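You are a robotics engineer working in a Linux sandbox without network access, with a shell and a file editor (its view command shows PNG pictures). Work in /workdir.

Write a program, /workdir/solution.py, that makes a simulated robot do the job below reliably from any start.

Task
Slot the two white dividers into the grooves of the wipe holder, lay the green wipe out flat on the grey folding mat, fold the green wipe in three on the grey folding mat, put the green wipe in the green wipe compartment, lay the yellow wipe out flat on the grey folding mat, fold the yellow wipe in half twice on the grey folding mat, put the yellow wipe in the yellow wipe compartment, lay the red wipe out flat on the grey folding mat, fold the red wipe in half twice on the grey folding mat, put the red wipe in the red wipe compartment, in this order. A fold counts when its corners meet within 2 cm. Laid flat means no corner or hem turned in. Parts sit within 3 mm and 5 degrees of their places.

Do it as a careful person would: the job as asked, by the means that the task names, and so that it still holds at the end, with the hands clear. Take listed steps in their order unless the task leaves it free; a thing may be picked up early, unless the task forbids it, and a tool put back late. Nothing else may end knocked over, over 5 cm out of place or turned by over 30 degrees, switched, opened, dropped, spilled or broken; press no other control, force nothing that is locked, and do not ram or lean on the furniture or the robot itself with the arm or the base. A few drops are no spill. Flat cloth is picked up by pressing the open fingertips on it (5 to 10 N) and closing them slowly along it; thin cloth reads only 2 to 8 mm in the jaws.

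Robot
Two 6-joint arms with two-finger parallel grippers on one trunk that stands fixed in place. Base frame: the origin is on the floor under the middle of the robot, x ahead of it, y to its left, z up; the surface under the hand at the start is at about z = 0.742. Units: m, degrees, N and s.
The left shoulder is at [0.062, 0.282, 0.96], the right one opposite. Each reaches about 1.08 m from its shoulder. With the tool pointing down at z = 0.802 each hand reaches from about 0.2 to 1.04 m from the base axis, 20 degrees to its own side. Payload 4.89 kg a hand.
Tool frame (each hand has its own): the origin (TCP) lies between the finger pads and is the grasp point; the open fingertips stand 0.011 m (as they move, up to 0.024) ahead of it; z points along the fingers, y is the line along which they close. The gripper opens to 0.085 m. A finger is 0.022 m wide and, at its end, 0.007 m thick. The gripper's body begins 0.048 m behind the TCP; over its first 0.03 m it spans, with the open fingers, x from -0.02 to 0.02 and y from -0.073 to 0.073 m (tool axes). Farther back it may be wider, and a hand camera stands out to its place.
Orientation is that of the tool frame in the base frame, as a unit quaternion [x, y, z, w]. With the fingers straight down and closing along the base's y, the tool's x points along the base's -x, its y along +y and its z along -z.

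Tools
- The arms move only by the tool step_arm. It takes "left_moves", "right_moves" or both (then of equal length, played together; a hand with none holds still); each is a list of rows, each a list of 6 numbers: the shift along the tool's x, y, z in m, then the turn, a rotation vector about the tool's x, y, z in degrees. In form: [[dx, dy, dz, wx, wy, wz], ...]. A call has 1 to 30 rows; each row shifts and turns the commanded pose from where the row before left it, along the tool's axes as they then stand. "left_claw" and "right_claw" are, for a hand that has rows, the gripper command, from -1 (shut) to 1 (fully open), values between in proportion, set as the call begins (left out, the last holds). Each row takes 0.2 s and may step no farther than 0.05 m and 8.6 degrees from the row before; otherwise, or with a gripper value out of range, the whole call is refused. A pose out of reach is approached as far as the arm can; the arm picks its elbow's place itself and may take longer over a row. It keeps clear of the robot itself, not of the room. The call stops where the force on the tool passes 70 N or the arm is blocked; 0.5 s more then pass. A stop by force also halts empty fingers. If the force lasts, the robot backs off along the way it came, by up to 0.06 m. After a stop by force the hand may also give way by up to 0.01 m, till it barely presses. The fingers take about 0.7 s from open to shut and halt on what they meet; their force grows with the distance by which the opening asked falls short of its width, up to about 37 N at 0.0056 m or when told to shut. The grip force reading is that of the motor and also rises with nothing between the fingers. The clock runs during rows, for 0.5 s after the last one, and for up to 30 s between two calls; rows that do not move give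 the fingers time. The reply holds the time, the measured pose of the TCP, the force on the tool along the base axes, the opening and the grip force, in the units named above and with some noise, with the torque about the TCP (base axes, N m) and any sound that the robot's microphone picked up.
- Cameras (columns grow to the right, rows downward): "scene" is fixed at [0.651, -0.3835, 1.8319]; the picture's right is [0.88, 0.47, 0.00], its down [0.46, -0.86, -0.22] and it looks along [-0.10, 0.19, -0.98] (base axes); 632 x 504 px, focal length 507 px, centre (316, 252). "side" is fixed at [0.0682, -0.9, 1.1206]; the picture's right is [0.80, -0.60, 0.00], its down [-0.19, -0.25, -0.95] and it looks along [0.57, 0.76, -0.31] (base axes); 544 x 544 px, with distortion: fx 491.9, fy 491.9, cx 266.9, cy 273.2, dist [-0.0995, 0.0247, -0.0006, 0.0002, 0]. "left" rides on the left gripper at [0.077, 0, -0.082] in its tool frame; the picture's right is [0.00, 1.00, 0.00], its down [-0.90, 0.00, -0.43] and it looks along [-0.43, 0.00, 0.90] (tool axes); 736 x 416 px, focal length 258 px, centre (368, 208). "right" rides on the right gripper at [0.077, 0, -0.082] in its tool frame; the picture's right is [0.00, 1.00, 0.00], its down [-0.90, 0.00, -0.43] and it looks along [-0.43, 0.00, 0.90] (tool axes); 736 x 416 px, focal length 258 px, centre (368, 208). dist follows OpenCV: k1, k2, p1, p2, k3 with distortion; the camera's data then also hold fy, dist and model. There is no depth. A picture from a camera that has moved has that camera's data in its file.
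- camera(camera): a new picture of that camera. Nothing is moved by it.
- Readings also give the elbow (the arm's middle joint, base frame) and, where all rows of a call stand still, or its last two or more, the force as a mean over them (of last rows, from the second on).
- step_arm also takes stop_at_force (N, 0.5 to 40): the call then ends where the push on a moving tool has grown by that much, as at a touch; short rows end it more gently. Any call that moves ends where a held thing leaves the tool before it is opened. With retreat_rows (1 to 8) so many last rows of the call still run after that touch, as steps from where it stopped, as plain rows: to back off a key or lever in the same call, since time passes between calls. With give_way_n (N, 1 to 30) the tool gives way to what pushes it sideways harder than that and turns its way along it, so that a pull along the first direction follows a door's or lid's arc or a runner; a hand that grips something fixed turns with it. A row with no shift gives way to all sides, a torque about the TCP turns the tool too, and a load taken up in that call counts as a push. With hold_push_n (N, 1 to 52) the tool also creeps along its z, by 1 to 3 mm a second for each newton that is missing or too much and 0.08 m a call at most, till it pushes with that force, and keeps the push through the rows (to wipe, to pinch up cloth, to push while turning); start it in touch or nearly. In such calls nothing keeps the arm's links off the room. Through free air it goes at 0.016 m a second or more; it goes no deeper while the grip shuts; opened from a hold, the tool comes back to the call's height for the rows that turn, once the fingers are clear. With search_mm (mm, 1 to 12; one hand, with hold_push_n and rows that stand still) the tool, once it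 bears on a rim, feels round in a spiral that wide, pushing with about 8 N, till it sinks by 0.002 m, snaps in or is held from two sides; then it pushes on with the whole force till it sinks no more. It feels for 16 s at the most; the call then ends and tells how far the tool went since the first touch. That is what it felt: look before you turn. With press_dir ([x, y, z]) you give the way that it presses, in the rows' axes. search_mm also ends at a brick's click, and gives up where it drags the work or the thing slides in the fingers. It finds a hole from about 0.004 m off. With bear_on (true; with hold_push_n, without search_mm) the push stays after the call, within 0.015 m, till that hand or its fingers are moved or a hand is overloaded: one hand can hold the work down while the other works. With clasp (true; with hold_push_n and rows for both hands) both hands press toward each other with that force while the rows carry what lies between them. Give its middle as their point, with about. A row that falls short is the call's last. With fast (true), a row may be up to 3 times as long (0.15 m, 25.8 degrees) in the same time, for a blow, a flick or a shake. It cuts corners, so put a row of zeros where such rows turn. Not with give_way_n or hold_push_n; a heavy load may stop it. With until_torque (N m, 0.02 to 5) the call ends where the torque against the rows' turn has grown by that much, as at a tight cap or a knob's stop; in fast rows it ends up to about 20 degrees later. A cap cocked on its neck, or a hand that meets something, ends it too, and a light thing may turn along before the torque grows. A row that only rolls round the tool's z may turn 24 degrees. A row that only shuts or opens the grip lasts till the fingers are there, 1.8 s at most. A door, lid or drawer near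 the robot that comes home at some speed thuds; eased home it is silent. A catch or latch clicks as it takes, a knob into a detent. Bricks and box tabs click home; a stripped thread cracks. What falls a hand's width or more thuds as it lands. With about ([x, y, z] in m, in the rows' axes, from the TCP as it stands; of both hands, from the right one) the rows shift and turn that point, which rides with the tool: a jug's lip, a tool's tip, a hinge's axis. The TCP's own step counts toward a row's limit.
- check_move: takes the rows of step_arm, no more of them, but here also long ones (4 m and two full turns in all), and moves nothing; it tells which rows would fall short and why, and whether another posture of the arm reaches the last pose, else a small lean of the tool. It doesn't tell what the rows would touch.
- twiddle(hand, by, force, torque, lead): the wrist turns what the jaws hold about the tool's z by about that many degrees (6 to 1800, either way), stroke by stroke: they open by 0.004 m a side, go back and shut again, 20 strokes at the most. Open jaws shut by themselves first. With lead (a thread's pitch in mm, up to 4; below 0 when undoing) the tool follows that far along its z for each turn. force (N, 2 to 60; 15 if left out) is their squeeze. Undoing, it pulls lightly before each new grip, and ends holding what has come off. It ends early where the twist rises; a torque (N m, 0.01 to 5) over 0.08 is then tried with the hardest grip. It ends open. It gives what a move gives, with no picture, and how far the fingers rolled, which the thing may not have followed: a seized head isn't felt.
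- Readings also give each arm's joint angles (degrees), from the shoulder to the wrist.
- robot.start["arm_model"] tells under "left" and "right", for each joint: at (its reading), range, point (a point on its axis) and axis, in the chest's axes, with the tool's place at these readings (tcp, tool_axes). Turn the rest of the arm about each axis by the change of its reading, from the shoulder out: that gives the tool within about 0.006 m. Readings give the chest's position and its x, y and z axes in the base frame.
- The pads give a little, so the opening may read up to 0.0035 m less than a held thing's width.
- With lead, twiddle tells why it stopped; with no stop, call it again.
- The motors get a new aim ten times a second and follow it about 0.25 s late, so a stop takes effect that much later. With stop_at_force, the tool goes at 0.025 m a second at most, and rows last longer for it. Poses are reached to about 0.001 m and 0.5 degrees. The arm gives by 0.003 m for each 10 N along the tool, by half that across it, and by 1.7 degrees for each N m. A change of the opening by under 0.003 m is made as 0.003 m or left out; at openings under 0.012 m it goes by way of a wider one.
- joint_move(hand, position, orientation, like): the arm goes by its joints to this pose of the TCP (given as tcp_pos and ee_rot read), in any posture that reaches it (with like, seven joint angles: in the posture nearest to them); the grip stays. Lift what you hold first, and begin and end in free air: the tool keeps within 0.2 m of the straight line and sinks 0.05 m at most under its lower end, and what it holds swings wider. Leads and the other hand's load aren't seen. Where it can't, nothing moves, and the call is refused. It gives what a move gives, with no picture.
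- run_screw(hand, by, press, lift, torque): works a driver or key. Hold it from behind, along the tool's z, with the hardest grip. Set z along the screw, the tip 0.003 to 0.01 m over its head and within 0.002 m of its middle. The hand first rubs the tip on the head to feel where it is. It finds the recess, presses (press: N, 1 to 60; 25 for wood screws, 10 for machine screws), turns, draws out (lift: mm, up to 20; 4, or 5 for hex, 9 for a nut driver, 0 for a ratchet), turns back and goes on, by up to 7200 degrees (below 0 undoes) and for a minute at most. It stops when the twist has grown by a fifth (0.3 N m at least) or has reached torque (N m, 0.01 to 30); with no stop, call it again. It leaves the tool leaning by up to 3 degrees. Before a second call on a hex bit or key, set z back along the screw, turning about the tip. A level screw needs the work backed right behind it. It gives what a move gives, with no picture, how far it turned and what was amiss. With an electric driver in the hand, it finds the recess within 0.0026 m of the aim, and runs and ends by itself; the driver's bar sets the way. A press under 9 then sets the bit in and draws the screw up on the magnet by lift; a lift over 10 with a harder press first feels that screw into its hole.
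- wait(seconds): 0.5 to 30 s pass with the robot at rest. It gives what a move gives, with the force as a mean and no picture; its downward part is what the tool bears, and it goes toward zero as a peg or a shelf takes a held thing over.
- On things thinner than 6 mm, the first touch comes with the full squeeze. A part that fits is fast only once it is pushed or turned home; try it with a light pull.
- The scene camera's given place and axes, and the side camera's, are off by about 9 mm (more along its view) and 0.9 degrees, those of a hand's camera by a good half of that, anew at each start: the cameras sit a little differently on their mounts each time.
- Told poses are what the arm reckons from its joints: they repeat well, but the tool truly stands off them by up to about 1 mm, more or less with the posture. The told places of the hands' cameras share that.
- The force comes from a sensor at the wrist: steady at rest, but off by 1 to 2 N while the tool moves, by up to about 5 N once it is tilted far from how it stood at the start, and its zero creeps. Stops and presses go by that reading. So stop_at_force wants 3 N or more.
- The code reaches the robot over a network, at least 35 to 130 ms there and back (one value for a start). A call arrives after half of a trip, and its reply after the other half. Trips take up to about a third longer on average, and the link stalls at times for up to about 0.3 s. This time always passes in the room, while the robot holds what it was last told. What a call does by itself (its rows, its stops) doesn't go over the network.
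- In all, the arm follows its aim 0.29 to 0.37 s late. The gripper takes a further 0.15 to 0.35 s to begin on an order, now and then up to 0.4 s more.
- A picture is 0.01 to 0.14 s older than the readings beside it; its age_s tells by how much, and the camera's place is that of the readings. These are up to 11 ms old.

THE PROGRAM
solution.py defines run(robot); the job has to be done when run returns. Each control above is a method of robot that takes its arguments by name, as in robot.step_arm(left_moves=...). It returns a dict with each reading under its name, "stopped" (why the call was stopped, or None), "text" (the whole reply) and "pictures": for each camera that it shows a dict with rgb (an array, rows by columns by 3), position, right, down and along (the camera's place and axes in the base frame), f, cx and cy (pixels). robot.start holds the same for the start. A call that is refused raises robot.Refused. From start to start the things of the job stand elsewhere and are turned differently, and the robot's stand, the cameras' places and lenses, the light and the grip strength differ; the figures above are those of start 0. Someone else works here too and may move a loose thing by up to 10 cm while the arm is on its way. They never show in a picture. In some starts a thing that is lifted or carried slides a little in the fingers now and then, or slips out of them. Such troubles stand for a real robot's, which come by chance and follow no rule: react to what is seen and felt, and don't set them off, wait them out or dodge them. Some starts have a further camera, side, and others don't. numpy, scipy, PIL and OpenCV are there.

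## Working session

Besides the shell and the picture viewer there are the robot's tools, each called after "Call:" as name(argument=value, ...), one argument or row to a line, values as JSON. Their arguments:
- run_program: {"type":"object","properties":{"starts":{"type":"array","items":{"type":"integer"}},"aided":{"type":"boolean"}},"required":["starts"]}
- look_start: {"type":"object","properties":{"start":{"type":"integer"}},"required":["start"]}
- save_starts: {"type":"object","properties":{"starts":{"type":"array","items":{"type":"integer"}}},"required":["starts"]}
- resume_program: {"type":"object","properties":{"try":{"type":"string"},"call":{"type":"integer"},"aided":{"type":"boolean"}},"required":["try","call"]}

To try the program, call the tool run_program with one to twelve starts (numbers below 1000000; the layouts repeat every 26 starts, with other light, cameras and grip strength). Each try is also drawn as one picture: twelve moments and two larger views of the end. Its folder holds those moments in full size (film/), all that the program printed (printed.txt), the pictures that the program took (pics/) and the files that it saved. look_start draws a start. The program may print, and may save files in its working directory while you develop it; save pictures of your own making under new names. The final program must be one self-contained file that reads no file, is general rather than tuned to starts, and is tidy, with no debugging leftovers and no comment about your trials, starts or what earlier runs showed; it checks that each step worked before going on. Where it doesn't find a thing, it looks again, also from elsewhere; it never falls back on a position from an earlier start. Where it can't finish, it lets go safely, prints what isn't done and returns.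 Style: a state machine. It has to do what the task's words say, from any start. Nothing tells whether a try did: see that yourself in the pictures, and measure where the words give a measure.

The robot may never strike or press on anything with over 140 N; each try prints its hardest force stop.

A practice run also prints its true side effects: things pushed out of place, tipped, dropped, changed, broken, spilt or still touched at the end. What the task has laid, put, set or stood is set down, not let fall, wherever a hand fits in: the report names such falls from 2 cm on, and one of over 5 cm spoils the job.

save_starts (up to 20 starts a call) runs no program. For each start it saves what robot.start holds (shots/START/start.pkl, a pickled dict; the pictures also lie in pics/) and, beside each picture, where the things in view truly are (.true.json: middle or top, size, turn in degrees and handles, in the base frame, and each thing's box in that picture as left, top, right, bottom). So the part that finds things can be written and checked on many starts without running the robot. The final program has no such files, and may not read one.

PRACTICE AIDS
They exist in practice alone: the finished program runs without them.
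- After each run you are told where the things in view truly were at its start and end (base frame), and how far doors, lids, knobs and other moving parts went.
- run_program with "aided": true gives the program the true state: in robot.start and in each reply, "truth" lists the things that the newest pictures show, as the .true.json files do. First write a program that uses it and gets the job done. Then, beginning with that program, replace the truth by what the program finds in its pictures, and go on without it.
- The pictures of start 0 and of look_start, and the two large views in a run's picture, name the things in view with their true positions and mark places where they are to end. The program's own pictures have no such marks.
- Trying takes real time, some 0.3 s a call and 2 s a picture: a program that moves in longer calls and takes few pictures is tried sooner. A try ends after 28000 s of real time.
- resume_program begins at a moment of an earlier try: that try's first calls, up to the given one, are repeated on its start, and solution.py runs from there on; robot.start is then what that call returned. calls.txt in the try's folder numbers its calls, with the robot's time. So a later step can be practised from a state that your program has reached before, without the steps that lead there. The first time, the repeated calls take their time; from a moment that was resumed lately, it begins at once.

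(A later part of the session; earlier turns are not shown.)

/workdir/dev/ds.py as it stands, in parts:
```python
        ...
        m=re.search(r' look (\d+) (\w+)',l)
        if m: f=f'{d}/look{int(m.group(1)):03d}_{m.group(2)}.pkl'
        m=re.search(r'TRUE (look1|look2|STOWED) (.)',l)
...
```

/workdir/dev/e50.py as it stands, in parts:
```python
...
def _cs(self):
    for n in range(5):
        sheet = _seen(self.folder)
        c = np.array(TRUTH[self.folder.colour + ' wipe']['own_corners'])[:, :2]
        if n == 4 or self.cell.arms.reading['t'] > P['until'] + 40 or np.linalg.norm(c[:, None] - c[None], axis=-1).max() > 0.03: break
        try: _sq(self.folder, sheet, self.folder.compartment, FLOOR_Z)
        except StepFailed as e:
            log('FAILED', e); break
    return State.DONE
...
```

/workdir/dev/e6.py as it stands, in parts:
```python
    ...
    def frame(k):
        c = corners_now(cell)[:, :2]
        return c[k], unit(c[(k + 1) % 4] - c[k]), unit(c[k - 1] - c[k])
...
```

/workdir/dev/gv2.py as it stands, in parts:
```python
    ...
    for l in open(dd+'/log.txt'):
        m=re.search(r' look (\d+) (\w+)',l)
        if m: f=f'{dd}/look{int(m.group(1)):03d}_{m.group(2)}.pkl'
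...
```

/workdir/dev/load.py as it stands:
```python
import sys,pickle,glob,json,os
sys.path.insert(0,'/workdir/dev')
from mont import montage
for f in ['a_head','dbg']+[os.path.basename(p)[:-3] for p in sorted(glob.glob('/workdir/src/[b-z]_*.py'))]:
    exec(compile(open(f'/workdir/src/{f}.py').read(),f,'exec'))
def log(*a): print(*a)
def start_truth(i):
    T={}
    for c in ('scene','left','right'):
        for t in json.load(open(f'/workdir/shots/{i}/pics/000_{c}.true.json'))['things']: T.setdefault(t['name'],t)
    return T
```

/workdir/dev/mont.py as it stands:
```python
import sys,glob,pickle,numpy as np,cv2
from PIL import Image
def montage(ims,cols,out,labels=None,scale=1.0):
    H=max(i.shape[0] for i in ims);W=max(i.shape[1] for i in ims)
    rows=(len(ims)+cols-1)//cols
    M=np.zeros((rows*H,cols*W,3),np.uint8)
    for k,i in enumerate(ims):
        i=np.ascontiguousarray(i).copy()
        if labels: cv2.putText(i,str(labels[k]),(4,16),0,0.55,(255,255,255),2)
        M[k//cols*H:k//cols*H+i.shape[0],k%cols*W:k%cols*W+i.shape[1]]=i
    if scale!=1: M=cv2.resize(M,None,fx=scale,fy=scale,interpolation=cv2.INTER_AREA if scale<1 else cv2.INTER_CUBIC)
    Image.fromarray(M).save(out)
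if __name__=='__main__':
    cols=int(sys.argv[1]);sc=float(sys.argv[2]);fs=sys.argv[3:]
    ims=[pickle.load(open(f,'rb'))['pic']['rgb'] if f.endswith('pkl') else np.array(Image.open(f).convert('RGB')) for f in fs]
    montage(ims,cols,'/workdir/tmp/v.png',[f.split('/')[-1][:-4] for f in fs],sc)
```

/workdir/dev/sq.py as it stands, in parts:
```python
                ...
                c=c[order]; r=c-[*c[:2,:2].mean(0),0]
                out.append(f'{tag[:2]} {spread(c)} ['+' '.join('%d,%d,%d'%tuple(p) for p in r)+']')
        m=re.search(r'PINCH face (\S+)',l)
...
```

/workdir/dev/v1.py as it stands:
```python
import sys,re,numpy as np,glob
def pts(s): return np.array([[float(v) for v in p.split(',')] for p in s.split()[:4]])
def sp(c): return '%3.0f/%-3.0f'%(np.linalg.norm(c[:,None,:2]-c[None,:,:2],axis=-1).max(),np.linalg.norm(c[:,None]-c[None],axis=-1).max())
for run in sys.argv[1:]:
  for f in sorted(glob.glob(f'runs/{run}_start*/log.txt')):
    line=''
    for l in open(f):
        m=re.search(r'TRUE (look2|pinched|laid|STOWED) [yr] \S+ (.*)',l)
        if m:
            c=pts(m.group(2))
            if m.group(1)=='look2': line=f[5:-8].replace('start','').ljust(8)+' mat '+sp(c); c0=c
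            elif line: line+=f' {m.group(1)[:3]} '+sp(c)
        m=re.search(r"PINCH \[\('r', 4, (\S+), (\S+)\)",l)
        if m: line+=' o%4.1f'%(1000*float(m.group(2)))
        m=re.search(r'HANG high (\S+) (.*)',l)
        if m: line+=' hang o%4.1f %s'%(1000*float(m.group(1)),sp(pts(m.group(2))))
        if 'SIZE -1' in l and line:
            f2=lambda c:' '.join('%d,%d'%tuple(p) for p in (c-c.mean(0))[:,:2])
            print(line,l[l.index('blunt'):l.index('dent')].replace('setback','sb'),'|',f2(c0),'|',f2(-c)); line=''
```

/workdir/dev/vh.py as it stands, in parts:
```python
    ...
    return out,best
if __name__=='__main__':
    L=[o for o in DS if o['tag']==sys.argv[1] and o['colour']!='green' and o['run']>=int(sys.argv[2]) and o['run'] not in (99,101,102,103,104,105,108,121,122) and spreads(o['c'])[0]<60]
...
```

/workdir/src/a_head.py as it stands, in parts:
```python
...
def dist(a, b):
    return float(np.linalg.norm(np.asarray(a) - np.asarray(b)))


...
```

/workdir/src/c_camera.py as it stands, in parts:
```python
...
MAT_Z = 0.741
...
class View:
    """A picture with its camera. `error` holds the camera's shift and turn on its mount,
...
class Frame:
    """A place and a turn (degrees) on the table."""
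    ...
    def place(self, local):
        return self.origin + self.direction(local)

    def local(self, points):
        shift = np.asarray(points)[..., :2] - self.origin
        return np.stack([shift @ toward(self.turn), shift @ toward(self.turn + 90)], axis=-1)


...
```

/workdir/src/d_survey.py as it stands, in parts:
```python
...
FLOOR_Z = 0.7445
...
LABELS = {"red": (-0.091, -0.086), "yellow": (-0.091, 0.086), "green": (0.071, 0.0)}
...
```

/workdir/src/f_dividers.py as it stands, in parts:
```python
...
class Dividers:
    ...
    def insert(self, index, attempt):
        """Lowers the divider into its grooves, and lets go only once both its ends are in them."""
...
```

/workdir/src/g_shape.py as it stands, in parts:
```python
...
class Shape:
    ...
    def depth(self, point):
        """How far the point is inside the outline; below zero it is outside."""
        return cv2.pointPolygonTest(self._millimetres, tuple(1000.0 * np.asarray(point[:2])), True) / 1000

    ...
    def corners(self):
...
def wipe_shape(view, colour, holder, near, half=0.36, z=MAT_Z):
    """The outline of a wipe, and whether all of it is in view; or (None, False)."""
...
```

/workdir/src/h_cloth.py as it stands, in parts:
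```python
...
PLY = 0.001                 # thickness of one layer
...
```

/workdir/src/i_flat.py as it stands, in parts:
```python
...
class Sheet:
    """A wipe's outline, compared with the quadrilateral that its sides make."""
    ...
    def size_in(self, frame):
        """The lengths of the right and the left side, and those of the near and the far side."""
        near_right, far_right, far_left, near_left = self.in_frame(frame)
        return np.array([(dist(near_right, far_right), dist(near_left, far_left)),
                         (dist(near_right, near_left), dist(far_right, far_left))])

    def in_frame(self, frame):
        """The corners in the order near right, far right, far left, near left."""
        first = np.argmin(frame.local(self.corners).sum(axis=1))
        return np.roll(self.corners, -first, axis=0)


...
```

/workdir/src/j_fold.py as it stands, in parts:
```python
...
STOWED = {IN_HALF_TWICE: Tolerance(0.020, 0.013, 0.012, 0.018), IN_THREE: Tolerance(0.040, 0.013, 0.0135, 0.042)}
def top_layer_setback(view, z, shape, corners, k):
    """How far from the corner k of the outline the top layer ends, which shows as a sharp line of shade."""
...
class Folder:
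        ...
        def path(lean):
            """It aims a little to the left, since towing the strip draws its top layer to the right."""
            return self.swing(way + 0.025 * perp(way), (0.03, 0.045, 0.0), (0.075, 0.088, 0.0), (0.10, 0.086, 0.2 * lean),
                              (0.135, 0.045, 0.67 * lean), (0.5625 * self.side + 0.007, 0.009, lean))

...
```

```bash
cd /workdir && sed -i "s/l\[l.index('blunt'):l.index('dent')\].replace('setback','sb')/(re.search(r'blunt.*?setback \\\\d+',l) or ['-'])[0].replace('setback','sb')/" dev/v1.py && python3 dev/v1.py 120 121 122 123 124 125 132
```

```text
120_1    mat  17/19  o 3.6 pin  16/18  hang o 3.6  27/32  lai  25/26  STO  25/27  - | 4,2 7,0 -9,0 -1,-3 | 0,-2 10,5 -8,-11 -2,7
120_14   mat   7/22  o 9.2 pin  12/21  hang o 4.9  41/51  lai  20/27  STO  17/24  - | -1,0 4,1 -2,0 0,-1 | -10,-3 3,4 1,-1 6,1
120_15   mat  11/17  o 9.1 pin  10/17  hang o 4.8  26/33  lai  14/16  STO  23/26  - | -6,-2 0,0 4,2 2,0 | 6,-1 -15,-4 5,5 3,0
120_23   mat  27/34  o 9.7 pin  26/32  hang o 5.1  42/49  lai  17/27  STO  34/39  - | 14,5 -1,-2 0,-2 -13,0 | 8,2 7,-1 8,0 -25,-1
120_24   mat  12/14  o 8.8 pin  13/14  hang o 4.8  17/32  lai  20/21  STO  20/21  - | -5,0 -3,-2 6,1 1,0 | 5,1 0,-3 7,3 -12,-1
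120_27   mat  17/21  o 7.2 pin  13/19  hang o 6.4  39/43  lai  16/21  STO  16/23  - | -1,0 8,5 -1,-2 -5,-3 | -6,0 7,5 -3,-6 2,0
120_35   mat  16/19  o 9.2 pin  18/18  hang o 5.2  30/35  lai  15/18  STO  14/16  - | -7,-3 -3,-4 8,1 2,6 | 1,-2 0,-5 6,2 -7,5
120_40   mat   3/14  o10.5 pin   6/15  hang o 5.3  46/50  lai  13/18  STO  10/16  - | 1,0 -1,0 0,0 0,0 | 3,-1 -6,-1 3,3 0,0
120_41   mat  16/20  o10.5 pin  16/19  hang o 3.5  21/34  lai  20/21  STO  20/21  - | -6,-2 1,1 10,2 -5,-1 | 7,-1 -12,0 2,0 3,2
120_49   mat   9/11  o 7.2 pin   6/9   hang o 6.4  42/44  lai  14/14  STO  14/15  - | 1,0 2,3 2,-1 -5,-1 | -5,-7 2,5 1,-1 2,3
120_9    mat  16/17  o 6.8 pin  14/15  hang o 6.0  29/33  lai  18/18  STO  18/18  - | -1,-4 6,6 2,2 -7,-4 | -7,-7 6,5 5,2 -4,0
121_15   mat  11/17  o 7.9 pin  11/17  hang o 5.3  25/34  lai  16/17  STO  33/36  - | -6,-2 0,0 4,2 2,0 | 8,1 -24,-3 8,1 8,0
122_15   mat  11/17  o 6.7 pin  13/17  hang o 5.5  22/22  lai  19/19  STO  12/12  - | -6,-2 0,0 4,2 2,0 | -3,0 6,2 0,0 -4,-2
123_10   mat   8/15  o 6.4 pin   7/14  hang o 5.2  39/41  lai   9/14  STO   9/13  - | 4,0 1,4 -3,-2 -2,0 | 0,-4 2,4 -1,-1 0,1
123_11   mat   9/19  o 7.2 pin   8/15  hang o 6.0  43/44  lai   6/16  STO   5/16  - | 2,0 -5,0 3,1 0,-1 | 0,0 0,2 2,0 -1,-2
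123_12   mat  20/28  o 6.7 pin  22/28  hang o 6.0  58/58  lai  23/29  STO  22/27  - | 7,-6 -2,6 4,-4 -9,4 | 2,-10 -1,4 4,-5 -4,11
123_13   mat  22/25  o 9.6 pin  28/28  hang o 6.4  30/33  lai  41/41  STO  41/41  - | 5,-5 -13,1 6,-7 1,11 | -8,-12 -18,3 6,-7 19,17
123_16   mat   8/8   o 7.6 pin   8/8   hang o 5.9  36/37  lai  12/12  STO  12/13  - | -2,-3 -1,0 2,1 1,3 | -2,-6 1,4 -2,0 2,1
123_2    mat  32/32  o 8.5 pin  33/33  hang o 5.3  33/36  lai  38/39  STO  37/38  - | -6,-8 9,-2 -5,-9 2,21 | -3,-7 17,7 -15,-10 1,11
123_20   mat  14/21  o 8.3 pin  14/18  hang o 6.9  40/42  lai  17/20  STO  16/19  - | 4,-3 -5,6 0,-1 0,-2 | 0,-6 -5,8 2,-3 4,1
123_3    mat  21/22  o 7.3 pin  22/22  hang o 5.9  38/38  lai  21/23  STO  22/23  - | 5,-5 3,0 4,0 -12,6 | -4,-12 8,2 7,0 -11,8
123_4    mat   4/12  o 6.4 pin   6/13  hang o 5.5  27/29  lai   8/12  STO   8/12  - | 0,0 -1,0 -1,1 2,0 | 0,-2 2,3 0,1 -3,-2
123_6    mat   8/23  o 6.7 pin   5/21  hang o 5.9  47/48  lai   4/20  STO   3/20  - | -2,0 2,0 4,1 -4,0 | 0,-1 1,1 1,0 -2,0
123_7    mat   9/14  o 8.2 pin   7/11  hang o 5.9  32/32  lai   7/13  STO   6/12  - | 3,2 0,2 2,-2 -5,-1 | 3,1 -1,1 0,-3 0,1
125_16   mat   4/9   o 7.3 pin   4/9   hang o 5.3  14/18  lai   8/11  STO   9/12  blunt 5 sb 7 | -1,-2 1,1 0,-1 0,2 | -1,-1 3,3 -1,-4 0,2
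125_18   mat   6/14  o 7.6 pin   3/12  hang o 5.2  45/49  lai   8/15  STO   8/14  blunt 3 sb 3 | 3,0 -1,0 1,0 -3,-1 | 4,0 -2,-1 -1,-3 -1,4
132_208  mat  18/18  o 6.7 pin  19/19  hang o 4.7  76/77  lai  71/71  STO  72/72  blunt 6 sb 0 | 3,2 -9,-3 -2,-2 7,2 | 13,-13 -31,42 2,-17 15,-11
132_208  mat  10/12  o 8.0 pin   8/11  hang o 6.5  44/44  lai  12/16  STO  12/15  blunt 4 sb 3 | 0,-2 -5,3 1,1 4,-1 | -4,-5 0,5 3,1 0,-2
132_210  mat  11/12  o 7.2 pin  10/11  hang o 6.4  32/34  lai  10/10  STO  10/10  blunt 3 sb 2 | 0,-1 4,6 -2,-1 0,-2 | -4,-3 3,2 -2,-3 2,3
132_210  mat   6/17  o 6.8 pin   7/16  hang o 6.0  34/36  lai  11/14  STO  11/14  blunt 2 sb 0 | -1,-2 0,-2 0,0 0,4 | 1,-1 3,2 -5,-4 1,3
132_211  mat   5/13  o 7.2 pin   6/12  hang o 6.5  38/39  lai  11/16  STO  12/16  blunt 3 sb 3 | -1,0 2,0 0,0 -1,2 | -1,-1 3,1 -3,-5 2,5
132_215  mat  12/17  o 6.8 pin  16/17  hang o 4.8  23/50  lai  39/39  STO  34/34  blunt 11 sb 8 | -7,-1 2,1 1,-2 3,3 | -15,-7 0,-1 3,-3 11,12
132_215  mat   5/6   o 6.0 pin   5/6   hang o 5.2  22/26  lai   3/8   STO   3/7   blunt 2 sb 0 | 0,0 -1,0 2,1 -2,0 | 1,0 -1,0 1,0 -1,0
132_216  mat   5/9   o 7.0 pin   4/8   hang o 6.4  34/38  lai  12/14  STO  12/13  blunt 4 sb 0 | 2,-1 0,2 -2,-1 0,1 | -2,-5 2,3 -2,-4 1,6
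132_216  mat  18/23  o11.2 pin  15/19  hang o 9.6  62/80  lai  48/49  STO  46/47  blunt 20 sb 43 | -6,-2 -6,8 5,-5 8,-1 | -9,-3 -10,2 -9,-12 28,14
132_217  mat  12/20  o 8.7 pin   9/16  hang o 5.5  43/51  lai  16/21  STO  15/20  blunt 8 sb 12 | 4,-1 1,-4 0,2 -6,3 | 3,-3 3,-6 -3,1 -3,8
132_222  mat   3/15  o 9.7 pin   6/16  hang o 5.0  31/32  lai  17/23  STO  17/23  blunt 9 sb 12 | 0,0 1,1 0,0 0,0 | 2,-2 7,5 -6,-5 -2,2
132_222  mat   7/15  o 7.2 pin   7/14  hang o 5.8  28/30  lai  10/13  STO  10/13  blunt 3 sb 6 | -2,-1 4,1 0,0 -2,0 | -3,-4 1,1 -3,1 4,1
132_224  mat   7/17  o 6.8 pin   7/18  hang o 6.1  34/35  lai  12/21  STO   7/17  blunt 3 sb 3 | 0,-3 -3,0 2,2 0,0 | 0,-3 -3,0 1,0 2,3
132_224  mat  21/29  o 7.2 pin  17/24  hang o 6.1  47/52  lai  21/30  STO  21/29  blunt 10 sb 23 | -12,0 3,-3 1,-2 8,6 | -11,1 4,-1 -3,-6 10,5
132_227  mat  12/14  o 3.6 pin  14/14  hang o 3.2  15/27  lai  16/18  STO  16/18  blunt 7 sb 15 | -1,0 -4,1 8,-1 -3,0 | 6,-4 -2,2 4,0 -8,2
132_230  mat   9/13  o 3.6 pin   7/11  hang o 3.6  39/44  lai  14/16  STO  14/16  blunt 7 sb 6 | 3,0 -5,-3 0,2 2,1 | 3,-8 -2,2 -4,0 4,5
132_230  mat   7/13  o 5.5 pin   6/13  hang o 3.6  37/45  lai  25/25  STO  25/25  blunt 9 sb 15 | 0,-1 -1,-1 4,1 -2,0 | 13,0 -10,-6 -2,-2 0,8
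```

```bash
cd /workdir && cat > dev/feat.py <<'E'
"""features of all square looks -> tmp/feat.pkl"""
import sys,re,glob
sys.path.insert(0,'/workdir/dev')
from load import *
from multiprocessing import Pool
def items(runs):
    for run in runs:
        for d in sorted(glob.glob(f'runs/{run}_start*')):
            side=0.277; rep=0
            for l in open(d+'/log.txt'):
                m=re.search(r' look (\d+) (\w+)',l)
                if m: f=f'{d}/look{int(m.group(1)):03d}_{m.group(2)}.pkl'
                m=re.search(r'SHEET \[([^\]]*)\]',l)
                if m: side=np.mean([float(v) for v in m.group(1).split()])/1000
                m=re.search(r'TRUE (look2|STOWED) ([yr])',l)
                if m: yield f,m.group(1),{'y':'yellow','r':'red'}[m.group(2)],side,int(run)
def view_of(f):
    d=pickle.load(open(f,'rb')); p=d['pic']; p['rgb']=p['rgb'].astype(np.float32)*d['gains'].astype(np.float32)
    return View(d['name'],p,d['error']),d
def one(it):
    f,tag,colour,side,run=it
    try: v,d=view_of(f)
    except FileNotFoundError: return None
    holder,mat=Frame(*d['holder']),Frame(*d['mat'])
    if tag=='look2': frame,z,half=mat,MAT_Z+4*PLY,0.36
    else: frame,z,half=Frame(holder.place(LABELS[colour]),holder.turn+(0 if run==133 else 180)),FLOOR_Z+0.005,0.25
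    shape,whole=wipe_shape(v,colour,holder,frame.origin,half,z)
    if not whole: return None
    sheet=Sheet(shape); corners=sheet.in_frame(frame)
    c=np.array(d['truth'][colour+' wipe']['own_corners'])
    return dict(f=f,tag=tag,run=run,colour=colour,side=side,excess=1000*(sheet.size_in(frame)-side/2).ravel(),blunt=np.array([-1000*shape.depth(q) for q in corners]),
        setback=1000*top_layer_setback(v,z,shape,corners,1),dent=1000*sheet.dents.max(),true=1000*np.linalg.norm(c[:,None,:2]-c[None,:,:2],axis=-1).max(),
        rel=1000*(frame.local(c)-frame.local(corners[1])),cz=1000*(c[:,2]-z),corners=corners,z=z,frame=(frame.origin,frame.turn))
if __name__=='__main__':
    R=[r for r in Pool(2).map(one,list(items(sys.argv[1:]))) if r]
    pickle.dump(R,open('tmp/feat.pkl','wb'))
    for tag in ('look2','STOWED'):
        print(tag)
        for r in sorted((r for r in R if r['tag']==tag and (tag=='look2' or r['run']!=133)),key=lambda r:r['true']):
            i=lambda a:' '.join('%3.0f'%x for x in a)
            print(r['f'][5:-10].replace('start','').replace('/look','#').ljust(12),'%3.0f'%r['true'],'ex',i(r['excess']),'bl',i(r['blunt']),'sb%3.0f d%2.0f'%(r['setback'],r['dent']),'|',' '.join('%d,%d'%tuple(p) for p in r['rel'][np.argsort(r['cz'])]))
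E
time python3 dev/feat.py 122 123 124 125 132 133
```

```text
look2
132_222#055    3 ex   5   2   4   2 bl   2   1   4   3 sb  4 d 1 | -11,3 -10,2 -9,4 -11,2
123_4#019      4 ex   2  -1  11  -0 bl   4   0   2   3 sb  1 d 2 | -4,1 -5,3 -2,1 -5,1
125_16#025     4 ex   3   0   2   4 bl   4   2   4   2 sb  3 d 1 | -5,6 -5,3 -7,2 -4,5
125_19#019     4 ex   1  -3   4   3 bl   3   1   3   1 sb  0 d 2 | -1,5 -1,3 -3,1 -1,4
132_211#070    5 ex   6   0   4   3 bl   4  -0   6   2 sb  3 d 2 | -5,5 -4,2 -1,2 -5,2
124_7#019      5 ex   1   2   4   4 bl   3  -1   4   3 sb  0 d 1 | 0,5 -1,3 -1,5 -2,1
132_216#059    5 ex   2  -3   5   6 bl   3   3   3   1 sb  0 d 1 | -2,10 0,7 -2,11 -4,7
132_215#055    5 ex   1   0   4   3 bl   2   1   2   2 sb  0 d 1 | -2,3 -4,2 0,4 -5,2
124_12#025     6 ex   2   0   6  -1 bl   3   1   2   2 sb  0 d 1 | -4,1 -1,1 0,5 -2,4
133_7#021      6 ex   8  -1   3   2 bl   4   2   3   2 sb  8 d 1 | -6,2 -8,2 -10,3 -4,3
125_18#023     6 ex  -6  -1   6   1 bl   0  -0   2   3 sb  0 d 1 | 0,1 -3,2 -1,2 -5,0
132_210#060    6 ex  -0   1   7   4 bl   2  -3   2   1 sb  0 d 1 | 0,3 1,5 1,9 0,3
132_224#060    7 ex   3   1   7   1 bl   4  -0   2   2 sb  0 d 1 | -7,0 -10,4 -4,6 -6,4
133_27#017     7 ex   1  -1   6   6 bl   4   2   4   2 sb  0 d 1 | 0,9 0,7 0,8 -2,3
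133_21#023     7 ex   5  -7   3   6 bl   2   6   2  -1 sb  5 d 1 | -3,5 -3,7 -5,7 -9,4
132_222#073    7 ex  10  -4   4   1 bl   1   3   3   1 sb  6 d 1 | -16,4 -16,3 -14,4 -10,6
132_230#059    7 ex   7  -1   1   4 bl   2   5   2   2 sb  0 d 1 | -4,5 -6,5 0,8 -7,7
125_24#019     7 ex   7  -1   4  -0 bl   3   2   4   1 sb  6 d 1 | -8,1 -9,1 -10,4 -3,5
123_10#019     8 ex   6  -0   4   4 bl   4   3   2   3 sb  4 d 1 | -6,3 0,3 -7,1 -3,8
123_16#021     8 ex   1  -2   6   2 bl   4   3   4   1 sb  0 d 1 | -3,3 0,5 -4,0 0,7
123_6#021      8 ex   1   1  10   7 bl   4   2   3   1 sb  0 d 2 | 1,7 -4,5 0,6 -6,5
132_230#045    9 ex   4   0   3   8 bl   2   8   2   2 sb  8 d 1 | 0,10 -1,11 -8,7 -3,12
123_7#019      9 ex   2  -3   4   3 bl   3   4   1   2 sb  0 d 1 | 0,3 -2,8 0,8 -7,4
123_11#019     9 ex  -1  -3   2   3 bl   3   4   1   3 sb  6 d 1 | -2,8 -5,6 -1,9 -10,8
124_23#019     9 ex   4   0   6   1 bl   3   3   3   2 sb  5 d 2 | -2,5 0,8 -1,6 -8,3
124_13#019     9 ex   1  -2   5   0 bl   3   0   3   3 sb  0 d 1 | -4,-1 -2,0 -1,7 -4,6
124_4#027     10 ex   5  -1   7   4 bl   2   2   1   2 sb  2 d 1 | -7,0 -6,0 -3,9 -3,7
124_5#021     10 ex   8  -2   3   2 bl   4   5   1   3 sb  5 d 1 | -8,5 -6,13 -1,6 -10,4
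133_24#019    10 ex   8  -5   3   2 bl   2   4   1   1 sb  9 d 1 | -11,2 -13,3 -14,3 -5,7
124_11#019    10 ex   3  -1   1   4 bl   1   5   4   1 sb 10 d 1 | -5,7 -5,5 -3,9 -13,7
132_208#072   10 ex  -3  -1   6  -2 bl   3  -0   4   3 sb  0 d 1 | 1,0 -2,0 -7,5 -1,3
124_10#017    11 ex   6   1   6   2 bl   2   3   3   3 sb  3 d 1 | -6,0 -9,0 -6,7 -1,6
132_210#044   11 ex   5  -2   5   3 bl   4   5   2   2 sb  0 d 1 | -2,2 -2,3 -4,3 2,11
122_15#001    11 ex   8  -1   5   1 bl   3   0   0   1 sb  2 d 1 | -11,-1 -3,0 -5,0 -1,3
132_217#047   12 ex  -1  -3   4  -1 bl   2  -1   0   3 sb  4 d 1 | 1,2 -1,0 -3,5 -9,6
132_215#041   12 ex   7  -2   4   2 bl   4   2   3   2 sb 14 d 2 | -7,7 -18,2 -9,1 -8,5
133_11#019    12 ex   9  -6   1   6 bl   2   5   0   2 sb 18 d 1 | -10,10 -14,5 -17,4 -6,9
124_20#019    12 ex   1  -2   5   4 bl   3   4   2   1 sb  6 d 1 | 0,6 -1,6 -7,5 -11,4
124_49#019    12 ex  16  -4   4   4 bl   2   3   5   1 sb 12 d 1 | -16,1 -17,2 -5,1 -17,0
132_227#066   12 ex  15   1   3  10 bl  -1   5   3   1 sb 12 d 1 | -18,9 -21,11 -9,8 -20,9
133_4#025     13 ex  12   0   4   4 bl   4   5   3   1 sb  0 d 1 | -13,8 -2,5 -12,3 -15,2
123_20#021    14 ex   4  -1   6   4 bl   3   1   4   1 sb  0 d 1 | -5,6 -11,15 -1,5 -5,7
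133_20#021    14 ex   3  -0   6   0 bl   3   0   3   2 sb  0 d 1 | -4,2 -2,3 -11,14 -4,6
132_227#039   14 ex  15  -2   7  10 bl   2  10   4   1 sb  0 d 2 | -20,11 -21,12 -7,15 -16,9
133_49#019    16 ex  13  -5   5   4 bl   1   3   3   1 sb 14 d 2 | -12,2 -13,2 -5,3 -21,3
124_6#025     17 ex   3  -4   6   3 bl   3   4   2   1 sb  0 d 1 | -2,3 -1,5 -5,5 -17,11
132_217#087   17 ex   2  -2   4   1 bl   4   3   2   1 sb 25 d 1 | -5,1 -9,17 -5,0 -7,14
132_216#086   18 ex   1  -2   4   4 bl   1   6   2   3 sb  9 d 1 | 1,9 -1,5 -13,18 -13,8
132_208#044   18 ex   3   4   4  -1 bl   3   3   9   2 sb  0 d 2 | -14,-1 2,4 -7,0 -1,4
133_35#023    20 ex   4   2   7   7 bl   2   1   3   2 sb  2 d 1 | -1,9 -15,23 -3,9 -7,9
123_12#019    20 ex   1  -1   6   1 bl   3  -1   3   2 sb  0 d 1 | -19,13 -12,15 -2,2 -5,4
123_3#021     21 ex   2   0   7  -1 bl   3   0   1   3 sb  0 d 1 | -20,12 -3,0 -5,6 -4,5
132_224#076   21 ex   7  -3   8   2 bl   1   6   1   1 sb  9 d 2 | -11,0 -13,1 -6,10 -26,3
132_216#043   21 ex  20 -13   9   6 bl  11  13   1   3 sb 16 d 3 | -17,18 -10,14 -20,-2 -20,8
123_13#019    22 ex  13  -2   3   5 bl   1  10   2   2 sb  0 d 1 | -16,6 -35,13 -20,23 -15,4
133_10#029    22 ex   7  -3   6   1 bl   4   6   3   1 sb  0 d 2 | -8,0 -23,6 -1,7 -12,3
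132_211#057   23 ex  14  -9  -0   4 bl   3   6   1   0 sb 19 d 2 | -12,2 -18,4 -24,1 -3,12
133_5#023     31 ex  -0  -1   7   4 bl   0   6   2   2 sb 27 d 4 | 0,7 -1,7 -29,16 -19,14
123_2#023     32 ex  12  -2  -0  16 bl   4   6   9   1 sb 18 d 2 | -12,31 -20,0 -21,1 -5,7
132_227#053   91 ex  -2   5   4   3 bl   0   2  10   1 sb 31 d 2 | 0,5 -8,12 -4,8 -63,71
STOWED
123_6#023      3 ex  -5  -4   5   5 bl   1   3   2  -1 sb  0 d 2 | -3,4 -3,6 -4,3 -6,5
132_215#057    3 ex  -3  -8  -2  -1 bl   2   1   2  -0 sb  0 d 1 | 0,1 -2,1 0,0 -2,1
123_11#021     5 ex  -7  -8  -1  -1 bl   2   2   2  -1 sb  0 d 2 | -2,0 -4,-1 0,0 -3,3
123_7#021      6 ex  -8 -13  -0   2 bl   1   2   1  -0 sb  2 d 4 | -4,-1 -5,3 0,3 -4,3
132_224#062    7 ex  -4  -1   4  -0 bl   1   1   2   3 sb  3 d 1 | -2,-2 -6,0 0,4 -1,1
123_4#021      8 ex  -6  -1   4  -1 bl   1   2   2   2 sb  0 d 2 | -2,0 -5,0 -1,2 0,4
125_18#025     8 ex -11 -10  -2  -1 bl  -1   3   1   2 sb  3 d 1 | 1,3 -4,1 -3,0 -3,7
125_16#027     9 ex -12  -9  -2   3 bl  -2   5   2   0 sb  7 d 6 | -4,6 -5,0 -5,3 0,7
123_10#021     9 ex  -4  -9   1   3 bl   1   5   2   1 sb  5 d 3 | -7,5 -7,0 -8,2 -4,8
132_210#046   10 ex  -6  -2   4   1 bl   1   3   1   0 sb  2 d 1 | 1,7 -5,0 2,6 -3,0
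132_222#075   10 ex  -3  -6  -0  -3 bl   0   3   1  -2 sb  6 d 2 | -7,-2 0,3 -7,3 -2,3
132_210#062   11 ex  -9  -5   2   2 bl  -1  -1   2  -1 sb  0 d 3 | 1,5 -6,-1 0,6 0,1
132_211#072   12 ex  -5  -5   1   1 bl   1   2   3  -0 sb  3 d 2 | -1,8 -7,-1 0,4 -5,2
132_216#061   12 ex  -5  -3   3   4 bl  -1   4   3  -1 sb  0 d 2 | -5,1 -1,12 -5,2 0,9
123_16#023    12 ex  -9  -6   1   7 bl   1   3   6  -2 sb  0 d 2 | 2,12 -1,7 -1,1 3,9
132_208#074   12 ex  -5  -6   0   5 bl  -1   4   3  -1 sb  3 d 2 | -8,0 -3,3 -3,11 0,7
122_15#003    12 ex  -5  -3   0  -2 bl   0   3   1   1 sb  2 d 1 | -9,2 -10,0 -5,1 0,4
132_230#047   14 ex  -2  -2   9   9 bl   1   3   7   7 sb  6 d 2 | -4,-2 -3,11 -12,6 -10,8
132_217#049   15 ex -10   2  -4   7 bl   0   0   8   1 sb 12 d 1 | -1,3 -7,7 -1,0 -7,14
132_227#068   16 ex   6   1   1   8 bl  -1   3   6   7 sb 15 d 2 | -10,8 -2,1 -4,5 -16,8
123_20#023    16 ex  -6  -4   2   3 bl   0   3   3  -0 sb  2 d 2 | -1,8 -6,0 -11,15 -3,3
132_222#057   17 ex   6  -4   0   6 bl  -1   9   4   2 sb 12 d 2 | -16,7 -20,0 -11,3 -6,10
132_224#078   21 ex  -3  -8   1   3 bl  -3  10   1  -1 sb 23 d 3 | -7,4 -14,0 0,11 -22,7
123_12#021    22 ex  -9  -6   2  -1 bl   1   2   2   0 sb  0 d 2 | -11,19 -4,-1 -8,12 -2,3
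123_3#023     22 ex  -6  -6   2   7 bl   2   9   1  -1 sb 10 d 2 | -15,22 -8,1 3,16 2,14
132_230#061   25 ex  -2  -7  -5   6 bl   0   9   6   2 sb 15 d 2 | -1,7 -25,1 -17,5 -14,15
132_215#043   34 ex  -5 -11   0   6 bl   3  11   1   1 sb  8 d 5 | -26,2 0,22 -7,6 -11,8
123_2#025     37 ex   9  -4   8   7 bl   6  20   1   4 sb  0 d 4 | -13,29 -29,7 2,25 -17,10
123_13#021    41 ex  16  -3   2   8 bl   2  17   5   3 sb 16 d 5 | -41,13 -3,27 -32,-2 -17,2
132_216#088   46 ex   4   2   4  -1 bl   4  20   2   3 sb 43 d15 | -38,-6 -1,20 -39,8 -38,2
132_208#046   72 ex -13  -3   0   1 bl   6   5   5   3 sb  0 d 5 | -43,60 -9,0 3,6 1,4
real	0m5.664s
user	0m9.590s
sys	0m1.113s
```

```bash
cd /workdir && cat > dev/story.py <<'E'
import sys,re
for a in sys.argv[1:]:
    run,k,n=a.split(':'); out=[]; done=False
    for l in open(f'runs/{run}_start{k}/log.txt'):
        m=re.search(r' look (\d+) ',l)
        if m: cur=int(m.group(1))
        if 'TRUE look0' in l: out=[]
        m=re.search(r'TRUE (look0|look1|pinched|placed|look2) . \S+ (.*?)( max2d.*)?$',l.rstrip())
        if m: out.append(f'   {m.group(1):7} #{cur:<3}'+''.join(p.rjust(15) for p in m.group(2).split()))
        m=re.search(r'SHEET .*miss (\[.*?\])',l)
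        if m: out[-1]+='  miss '+m.group(1).replace('.','')
        m=re.search(r'SIZE 1 .*(blunt \S+ setback \S+)',l)
        if m: out[-1]+='  '+m.group(1)
        m=re.search(r'PINCH face (\S+)',l)
        if m: out[-1]+=' o'+m.group(1)
        if 'TRUE look2' in l and cur==int(n): break
    print(a); print('\n'.join(out))
E
python3 dev/story.py 123:3:21 123:12:19 133:35:23 133:10:29 132:224:76 132:216:86 132:208:44 132:217:87 124:6:25 123:20:21 133:20:21
```

```text
123:3:21
   look0   #17     131,-121,10    -143,-115,7     -132,160,3     138,152,12  miss [ 1  2 -3  6]
   look1   #19       61,-51,10     -214,-56,2   -214,-49,-11       46,-40,1 o0.0025
   pinched #20       61,-51,10    -185,-42,27    -189,-43,29       45,-40,1
   placed  #20        64,-51,4      55,-42,15      58,-43,21       46,-40,1
   look2   #21        63,-52,7      61,-46,11      62,-47,13       46,-40,1
123:12:19
   look0   #15     139,-125,12   -125,-122,14     -132,154,5     139,152,12  miss [ 8 -1 -2  3]
   look1   #17        57,-3,24      -207,-5,8    -210,-6,-14         48,6,1 o0.0024
   pinched #18        56,-3,24     -177,11,20      -191,2,34         48,6,1
   placed  #18         67,-4,5         52,8,6       68,-0,22         49,7,1
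   look2   #19         66,-4,9         56,9,7       63,-2,24         49,7,1
133:35:23
   look0   #19     124,-128,14      133,143,6     -142,150,1   -139,-116,12  miss [10  1  0  6]
   look1   #21        47,-5,24        61,-4,9      -214,0,-9       -211,7,4  blunt 7 setback 6 o0.0024
   pinched #22        47,-5,24        61,-4,9     -193,10,32     -180,18,21
   placed  #22        61,-7,13        62,-5,5        49,2,25        42,10,8
   look2   #23        60,-5,16        62,-5,6       56,-5,20         48,9,6
133:10:29
   look0   #25    -118,-148,11     -136,125,1     130,144,13     146,-119,1  miss [8 1 9 0]
   look1   #27      -217,-89,4     -206,-86,0       68,-87,1       56,-82,5  blunt 9 setback 0 o0.0029
   pinched #28     -197,-74,40    -192,-79,34       68,-87,1       56,-82,5
   placed  #28       70,-76,26      66,-81,23       68,-87,1       54,-81,2
   look2   #29        75,-80,5      64,-84,14       68,-87,1       53,-81,3
132:224:76
   look0   #72     -119,153,13     138,155,14    140,-123,13    -130,-118,1  miss [5 6 1 0]
   look1   #74     -200,-2,-18        63,-6,1       54,-5,20      -212,2,-7  blunt 5 setback 0 o0.0029
   pinched #75       -184,0,24        63,-6,1       54,-5,20      -193,9,35
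   placed  #75        53,-6,15        64,-6,1        62,-6,7        62,3,23
   look2   #76        48,-3,26        63,-6,1        61,-5,9        68,4,17
132:216:86
   look0   #82      -134,146,4    -126,-127,1     144,-126,7     136,151,13  miss [ 3 11 -1 -1]
   look1   #84    -198,-94,-14    -202,-87,-2      64,-89,12       71,-85,1  blunt 5 setback 0 o0.0026
   pinched #85     -189,-81,29    -185,-78,26      64,-89,12       71,-85,1
   placed  #85       60,-78,18      54,-76,13       66,-89,4       71,-85,1
   look2   #86       56,-86,19      56,-76,16       68,-89,5       71,-85,1
132:208:44
   look0   #40      -136,157,1     136,150,12    133,-126,11    -142,-121,4  miss [ 3 -1 -2  2]
   look1   #42       -223,7,-6        53,-6,1       56,-6,15     -218,-1,-3  blunt 4 setback 0 o0.0025
   pinched #43      -205,18,45        53,-6,1       56,-6,15     -203,10,44
   placed  #43        67,12,36        53,-7,1        60,-6,7        63,4,31
   look2   #44         66,-1,7        53,-7,1        60,-6,3        70,-1,2
132:217:87
   look0   #83     131,-126,10   -136,-100,10     -105,175,6      165,135,1  miss [ 1  2 10  3]
   look1   #85        55,-2,18      -214,-6,1     -215,8,-12        55,1,15  blunt 6 setback 0 o0.0023
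   pinched #86        55,-2,18     -188,17,28     -195,18,33        55,1,15
   placed  #86        58,-3,11       43,15,17       46,16,27        59,-2,6
   look2   #87        58,-3,11       54,14,10       56,11,21        58,-2,9
124:6:25
   look0   #21     -118,-147,1     156,-118,1      131,151,7     -134,122,9  miss [11  2  4  1]
   look1   #23     -207,-5,-13        61,-2,5        64,-5,4     -198,5,-13 o0.0025
   pinched #24       -196,4,36        61,-2,5        64,-5,4     -187,11,26
   placed  #24         61,1,24        65,-3,3        64,-5,2        52,7,17
   look2   #25        61,-3,15        65,-3,4        64,-5,3        49,3,17
123:20:21
   look0   #15     130,-126,11   -137,-128,13     -144,148,8     127,146,12  miss [ 6  6 -3 -1]
   look1   #17        58,-6,18      -211,-5,5    -206,-1,-20        61,-5,1 o0.0017
   pinched #18        58,-6,18     -150,16,25      -189,6,31        61,-5,1
   look1   #19        58,-6,18      -211,-4,5     -208,0,-17        61,-5,1 o0.0026
   pinched #20        58,-6,18     -187,12,29      -196,5,36        61,-5,1
   placed  #20         65,-6,8        54,6,17       61,-1,29        61,-5,1
   look2   #21         65,-6,7         55,4,6       61,-4,22        61,-5,1
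133:20:21
   look0   #15     136,-123,12   -130,-129,14    -140,146,10     128,150,11  miss [ 7  6 -1 -0]
   look1   #17        57,-4,18      -210,-5,6    -202,-2,-18        63,-4,1  blunt 5 setback 0 o0.002
   pinched #18        57,-4,18     -151,19,29      -187,5,28        63,-4,1
   look1   #19        57,-4,18      -209,-3,8     -207,0,-15        63,-4,1  blunt 5 setback 0 o0.0026
   pinched #20        57,-4,18     -186,14,29      -196,7,36        63,-4,1
   placed  #20         64,-5,9        51,9,15        59,2,28        64,-4,1
   look2   #21         66,-3,5         57,8,5        64,0,20        64,-4,1
```

```bash
cd /workdir && cat > dev/feat1.py <<'E'
import sys,re,glob
sys.path.insert(0,'/workdir/dev')
from feat import *
def items1(runs):
    for run in runs:
        for d in sorted(glob.glob(f'runs/{run}_start*')):
            side=0.277; last=None
            for l in open(d+'/log.txt'):
                m=re.search(r' look (\d+) (\w+)',l)
                if m: f=f'{d}/look{int(m.group(1)):03d}_{m.group(2)}.pkl'
                m=re.search(r'SHEET \[([^\]]*)\] miss \[([^\]]*)\]',l)
                if m:
                    if last: yield last+(None,)
                    side=np.mean([float(v) for v in m.group(1).split()])/1000; last=None
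                m=re.search(r'TRUE look1 ([yr])',l)
                if m and not last: last=(f,{'y':'yellow','r':'red'}[m.group(1)],side)
                m=re.search(r'TRUE look2 [yr] \S+ (.*)',l)
                if m and last:
                    c=np.array([[float(v) for v in p.split(',')] for p in m.group(1).split()[:4]])
                    yield last+(np.linalg.norm(c[:,None,:2]-c[None,:,:2],axis=-1).max(),); last=None
def one1(it):
    f,colour,side,later=it
    try: v,d=view_of(f)
    except FileNotFoundError: return None
    holder,mat=Frame(*d['holder']),Frame(*d['mat']); z=MAT_Z+2*PLY
    shape,whole=wipe_shape(v,colour,holder,mat.origin,z=z)
    if not whole: return None
    sheet=Sheet(shape); corners=sheet.in_frame(mat)
    c=np.array(d['truth'][colour+' wipe']['own_corners']); c=c[np.argsort(-c[:,0])][:2]; c=c[np.argsort(c[:,2])]
    return dict(f=f,later=later,excess=1000*(sheet.size_in(mat)-side*np.array([[1],[.5]])).ravel(),blunt=np.array([-1000*shape.depth(q) for q in corners]),
        setback=1000*top_layer_setback(v,z,shape,corners,1),dent=1000*sheet.dents.max(),true=1000*dist(c[0,:2],c[1,:2]),rel=1000*(mat.local(c)-mat.local(corners[1])),cz=1000*(c[:,2]-MAT_Z))
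if __name__=='__main__':
    R=[r for r in Pool(2).map(one1,list(items1(sys.argv[1:]))) if r]
    for r in sorted(R,key=lambda r:np.linalg.norm(r['rel'][0])):
        i=lambda a:' '.join('%3.0f'%x for x in a)
        print(r['f'][5:-10].replace('start','').replace('/look','#').ljust(12),'%3.0f>%3.0f'%(r['true'],r['later'] or -1),'ex',i(r['excess']),'bl %4.1f %2.0f'%tuple(r['blunt'][1:3]),'sb%3.0f d%2.0f'%(r['setback'],r['dent']),'|',' '.join('%d,%d,%d'%(*p,z) for p,z in zip(r['rel'],r['cz'])))
E
python3 dev/feat1.py 123 124 125 132 133; python3 - <<'E'
import pickle
R=pickle.load(open('/workdir/tmp/feat.pkl','rb'))
print(sorted((round(r['blunt'][1],1),round(r['true'])) for r in R if r['tag']=='look2' and r['blunt'][1]>4))
E
```

```text
132_210#042    9> 11 ex  -4   4   4  -0 bl  3.7  1 sb  0 d 2 | 0,2,2 -8,3,20
133_49#017     5> 16 ex   3   3   1   4 bl  5.4 -2 sb  0 d 3 | 0,3,1 -5,3,4
124_20#017     3> 12 ex   1  -0   4  -2 bl  3.0  1 sb  0 d 1 | 0,3,1 -3,3,14
125_0#017     11> -1 ex  -8   6   2   3 bl  4.2  1 sb  0 d 2 | 1,3,3 -9,2,18
124_4#025      4> 10 ex  -3   6   5   5 bl  3.6  2 sb  0 d 1 | -2,2,3 -5,4,20
124_5#019     14> 10 ex   1   2   0  -4 bl  3.4 -3 sb  2 d 2 | 0,3,1 -11,11,18
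124_6#023      4> 17 ex  -8   4   5  -0 bl  5.3 -2 sb  0 d 3 | 0,3,4 -3,6,5
132_224#058    9>  7 ex  -5   3   1   1 bl  3.8 -1 sb 12 d 2 | -2,3,1 -10,8,14
124_49#017     6> 12 ex   6   4   1   3 bl  6.4 -3 sb  0 d 2 | -1,3,1 -7,2,8
125_18#021    10>  6 ex   1  -0   0   1 bl  5.1 -3 sb  4 d 2 | 0,4,2 -10,4,14
132_208#058    9> -1 ex  -7   5   3   4 bl  6.5 -2 sb 19 d 1 | -1,3,1 -8,9,9
133_7#019     13>  6 ex  -7   3   2   2 bl  4.8 -1 sb  5 d 2 | 0,4,1 -12,3,19
133_23#019    10> -1 ex -15   8   6  -2 bl  4.0 -0 sb  0 d 3 | 0,4,1 -9,4,17
132_224#074    9> 21 ex   1   6   4  -1 bl  4.8  0 sb  0 d 2 | -2,3,1 -11,4,20
133_20#017     6> 14 ex   0   3   2   1 bl  4.8  1 sb  0 d 2 | -2,3,1 -8,3,18
133_21#021     4>  7 ex   1  -1  -1   1 bl  5.4 -4 sb  0 d 3 | 0,4,1 -3,6,10
132_217#045    9> 12 ex  -4   3  -1   4 bl  2.9 -0 sb  2 d 2 | 1,4,2 -7,1,16
123_6#019      8>  8 ex  -2   8   6  -1 bl  4.7  0 sb  0 d 2 | 0,4,5 -7,4,22
133_24#017    12> 10 ex  -1   1   2  -2 bl  5.4 -1 sb  6 d 3 | 0,4,1 -12,4,16
124_12#021     8>  6 ex  -4   5   1  -1 bl  4.2  2 sb  0 d 2 | -3,3,1 -11,4,19
123_7#017      6>  9 ex  -6   0   2   3 bl  5.6 -1 sb  0 d 2 | 0,5,1 -3,10,6
132_210#058    4>  6 ex   2   6   2   4 bl  5.8  2 sb  0 d 2 | -2,4,2 -6,4,18
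132_208#070   14> 10 ex   4  -2  -2   4 bl  5.7  0 sb  8 d 2 | -1,5,7 -15,5,19
125_19#017     4>  4 ex -11   5   5   0 bl  4.9  2 sb  0 d 2 | -2,5,1 -6,3,17
125_24#017    10>  7 ex  -3   6   1  -1 bl  5.0  1 sb  4 d 2 | -1,5,1 -11,3,16
125_21#015     3> -1 ex   1  -1   1   3 bl  4.5 -0 sb  0 d 2 | 0,5,1 -1,3,6
123_11#017    11>  9 ex  -7   4   2  -3 bl  6.1  2 sb  0 d 2 | -2,5,1 -13,5,22
125_16#023     7>  4 ex  -8   6   2  -0 bl  3.1 -0 sb  0 d 2 | -1,5,8 -7,1,13
132_211#055   11> 23 ex   5  -6  -1   1 bl  6.8 -2 sb  0 d 2 | 0,6,1 -10,8,15
132_227#037    6> 14 ex   3   8   5   0 bl  4.0 -0 sb  0 d 2 | -2,5,1 -8,7,15
132_217#075   10> -1 ex   1   8   1   5 bl  7.4  2 sb 44 d 3 | -6,0,3 -8,10,24
124_10#015    13> 11 ex  -1   6   5   6 bl  7.2 -3 sb  8 d 2 | -2,5,6 -15,3,18
132_215#053   11>  5 ex   1   1   2   3 bl  6.8 -4 sb  5 d 2 | -2,6,6 -13,4,16
124_13#017     3>  9 ex   0   3   1   4 bl  3.4  1 sb  0 d 1 | -5,3,1 -8,3,17
124_7#017      6>  5 ex  -9   5   4   2 bl  4.3 -0 sb  0 d 2 | 1,6,1 -3,3,10
132_211#068    7>  5 ex -10   3   2   1 bl  4.9 -2 sb  0 d 3 | -2,6,5 -8,3,19
133_5#017      9> 31 ex  -1   4  -2   3 bl  5.7  1 sb  8 d 1 | 1,6,1 -7,7,9
123_16#019     2>  8 ex  -1   2   2   1 bl  4.5 -1 sb  0 d 1 | -6,2,1 -7,4,20
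132_227#051    9> 91 ex   4   8   4  -1 bl  4.6  0 sb  0 d 1 | -3,6,3 -12,10,19
133_10#027    13> 22 ex   9   6  -1   7 bl  8.7  1 sb  0 d 1 | 0,7,1 -12,12,5
132_230#043    4>  9 ex   6   4   1   4 bl  6.6 -0 sb  0 d 2 | 0,7,1 -4,6,9
132_230#057   13>  7 ex   5   1  -1   3 bl  7.2  6 sb  6 d 2 | 0,7,5 -13,7,19
123_20#017     3> 14 ex   2   2   3   0 bl  5.7  1 sb  0 d 3 | -5,5,1 -8,4,18
124_23#017     3>  9 ex   6   5   1   2 bl  6.9 -2 sb  0 d 2 | 0,8,1 -2,8,5
123_4#017      1>  4 ex  -3   3   5  -2 bl  5.5 -0 sb  0 d 2 | -6,4,1 -7,3,12
133_27#015     4>  7 ex  -0   2   5   0 bl  4.4 -1 sb  0 d 2 | 0,8,6 -3,6,14
132_216#084    8> 18 ex   6  -4   1   4 bl  3.8  5 sb  0 d 2 | 2,7,1 -4,3,12
124_11#017     8> 10 ex  -2   4  -1   7 bl  5.4  2 sb  0 d 2 | -1,8,7 -8,4,16
133_10#019    18> -1 ex  11  10   5   2 bl 10.5  7 sb 10 d 2 | -2,8,1 -19,3,16
132_222#071   14>  7 ex -10   5   4   3 bl  8.5 -0 sb  0 d 2 | -4,8,9 -18,7,24
123_10#017     3>  8 ex  -5   6   5  -0 bl  4.0  2 sb  0 d 3 | -8,3,1 -5,2,13
133_35#021    14> 20 ex   2   7   5   8 bl  7.4  1 sb  6 d 2 | -2,9,9 -16,8,24
132_217#060    5> -1 ex -20  -8  -6   9 bl  7.3  3 sb  0 d 3 | -5,8,10 -9,5,18
133_11#017    13> 12 ex   3   0   1   6 bl  6.3 -1 sb  4 d 1 | 0,10,1 -11,3,16
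123_2#021     36> 32 ex   6   1   2  10 bl  9.7  2 sb  0 d 5 | -9,3,1 1,37,2
132_208#042    3> 18 ex   6   7   0   7 bl  4.3  4 sb  0 d 1 | -10,3,1 -7,3,15
132_217#085    3> 17 ex  -2   2   1   6 bl  5.6  2 sb  0 d 2 | -6,8,15 -6,5,18
132_216#071   14> -1 ex   7   1   1   6 bl 11.1 -2 sb  6 d 2 | 0,11,1 -13,14,19
133_4#023      9> 13 ex   6   7   4   7 bl  5.7  4 sb  0 d 3 | 0,11,1 -4,3,7
132_215#037   11> 12 ex  -6   5   4   5 bl  4.8 -2 sb  0 d 1 | -1,13,7 -6,3,12
132_216#057    8>  5 ex   6  -1   3   1 bl  4.0 -1 sb  0 d 2 | -7,12,10 -4,5,14
132_227#064    5> 12 ex   7  -1   8  -3 bl  8.5 -2 sb  4 d 3 | -12,8,11 -8,11,14
132_222#053   10>  3 ex -14   6   6   2 bl  4.5 -1 sb  0 d 3 | -10,14,11 -5,5,15
132_227#084   13> -1 ex  12  11   7   4 bl 12.0  3 sb 22 d 3 | -20,10,2 -7,13,13
123_12#017    13> 20 ex  -1   2   2  -2 bl  5.3  1 sb  0 d 2 | -22,12,1 -13,3,24
123_13#017    18> 22 ex  -8   4   2   2 bl  6.4  2 sb  0 d 3 | -20,16,1 -6,5,10
132_216#041   22> 21 ex   1  -1   8   7 bl  8.2 -2 sb  0 d 3 | 0,26,1 -7,5,10
123_3#019     19> 21 ex   2   1   2   3 bl  6.7  1 sb  0 d 2 | -23,16,1 -8,5,10
125_0#025     50> 57 ex   4   2   4   5 bl  9.4 -3 sb  0 d 3 | -17,56,1 -2,8,5
[(np.float64(4.3), 10), (np.float64(4.4), 9), (np.float64(4.4), 12), (np.float64(4.6), 12), (np.float64(4.8), 10), (np.float64(4.8), 10), (np.float64(4.9), 11), (np.float64(5.0), 13), (np.float64(5.1), 7), (np.float64(5.2), 12), (np.float64(5.7), 32), (np.float64(5.8), 18), (np.float64(6.0), 31), (np.float64(6.1), 22), (np.float64(6.3), 7), (np.float64(6.4), 21), (np.float64(6.5), 23), (np.float64(7.9), 9), (np.float64(9.6), 14), (np.float64(10.4), 22), (np.float64(12.7), 21)]
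```

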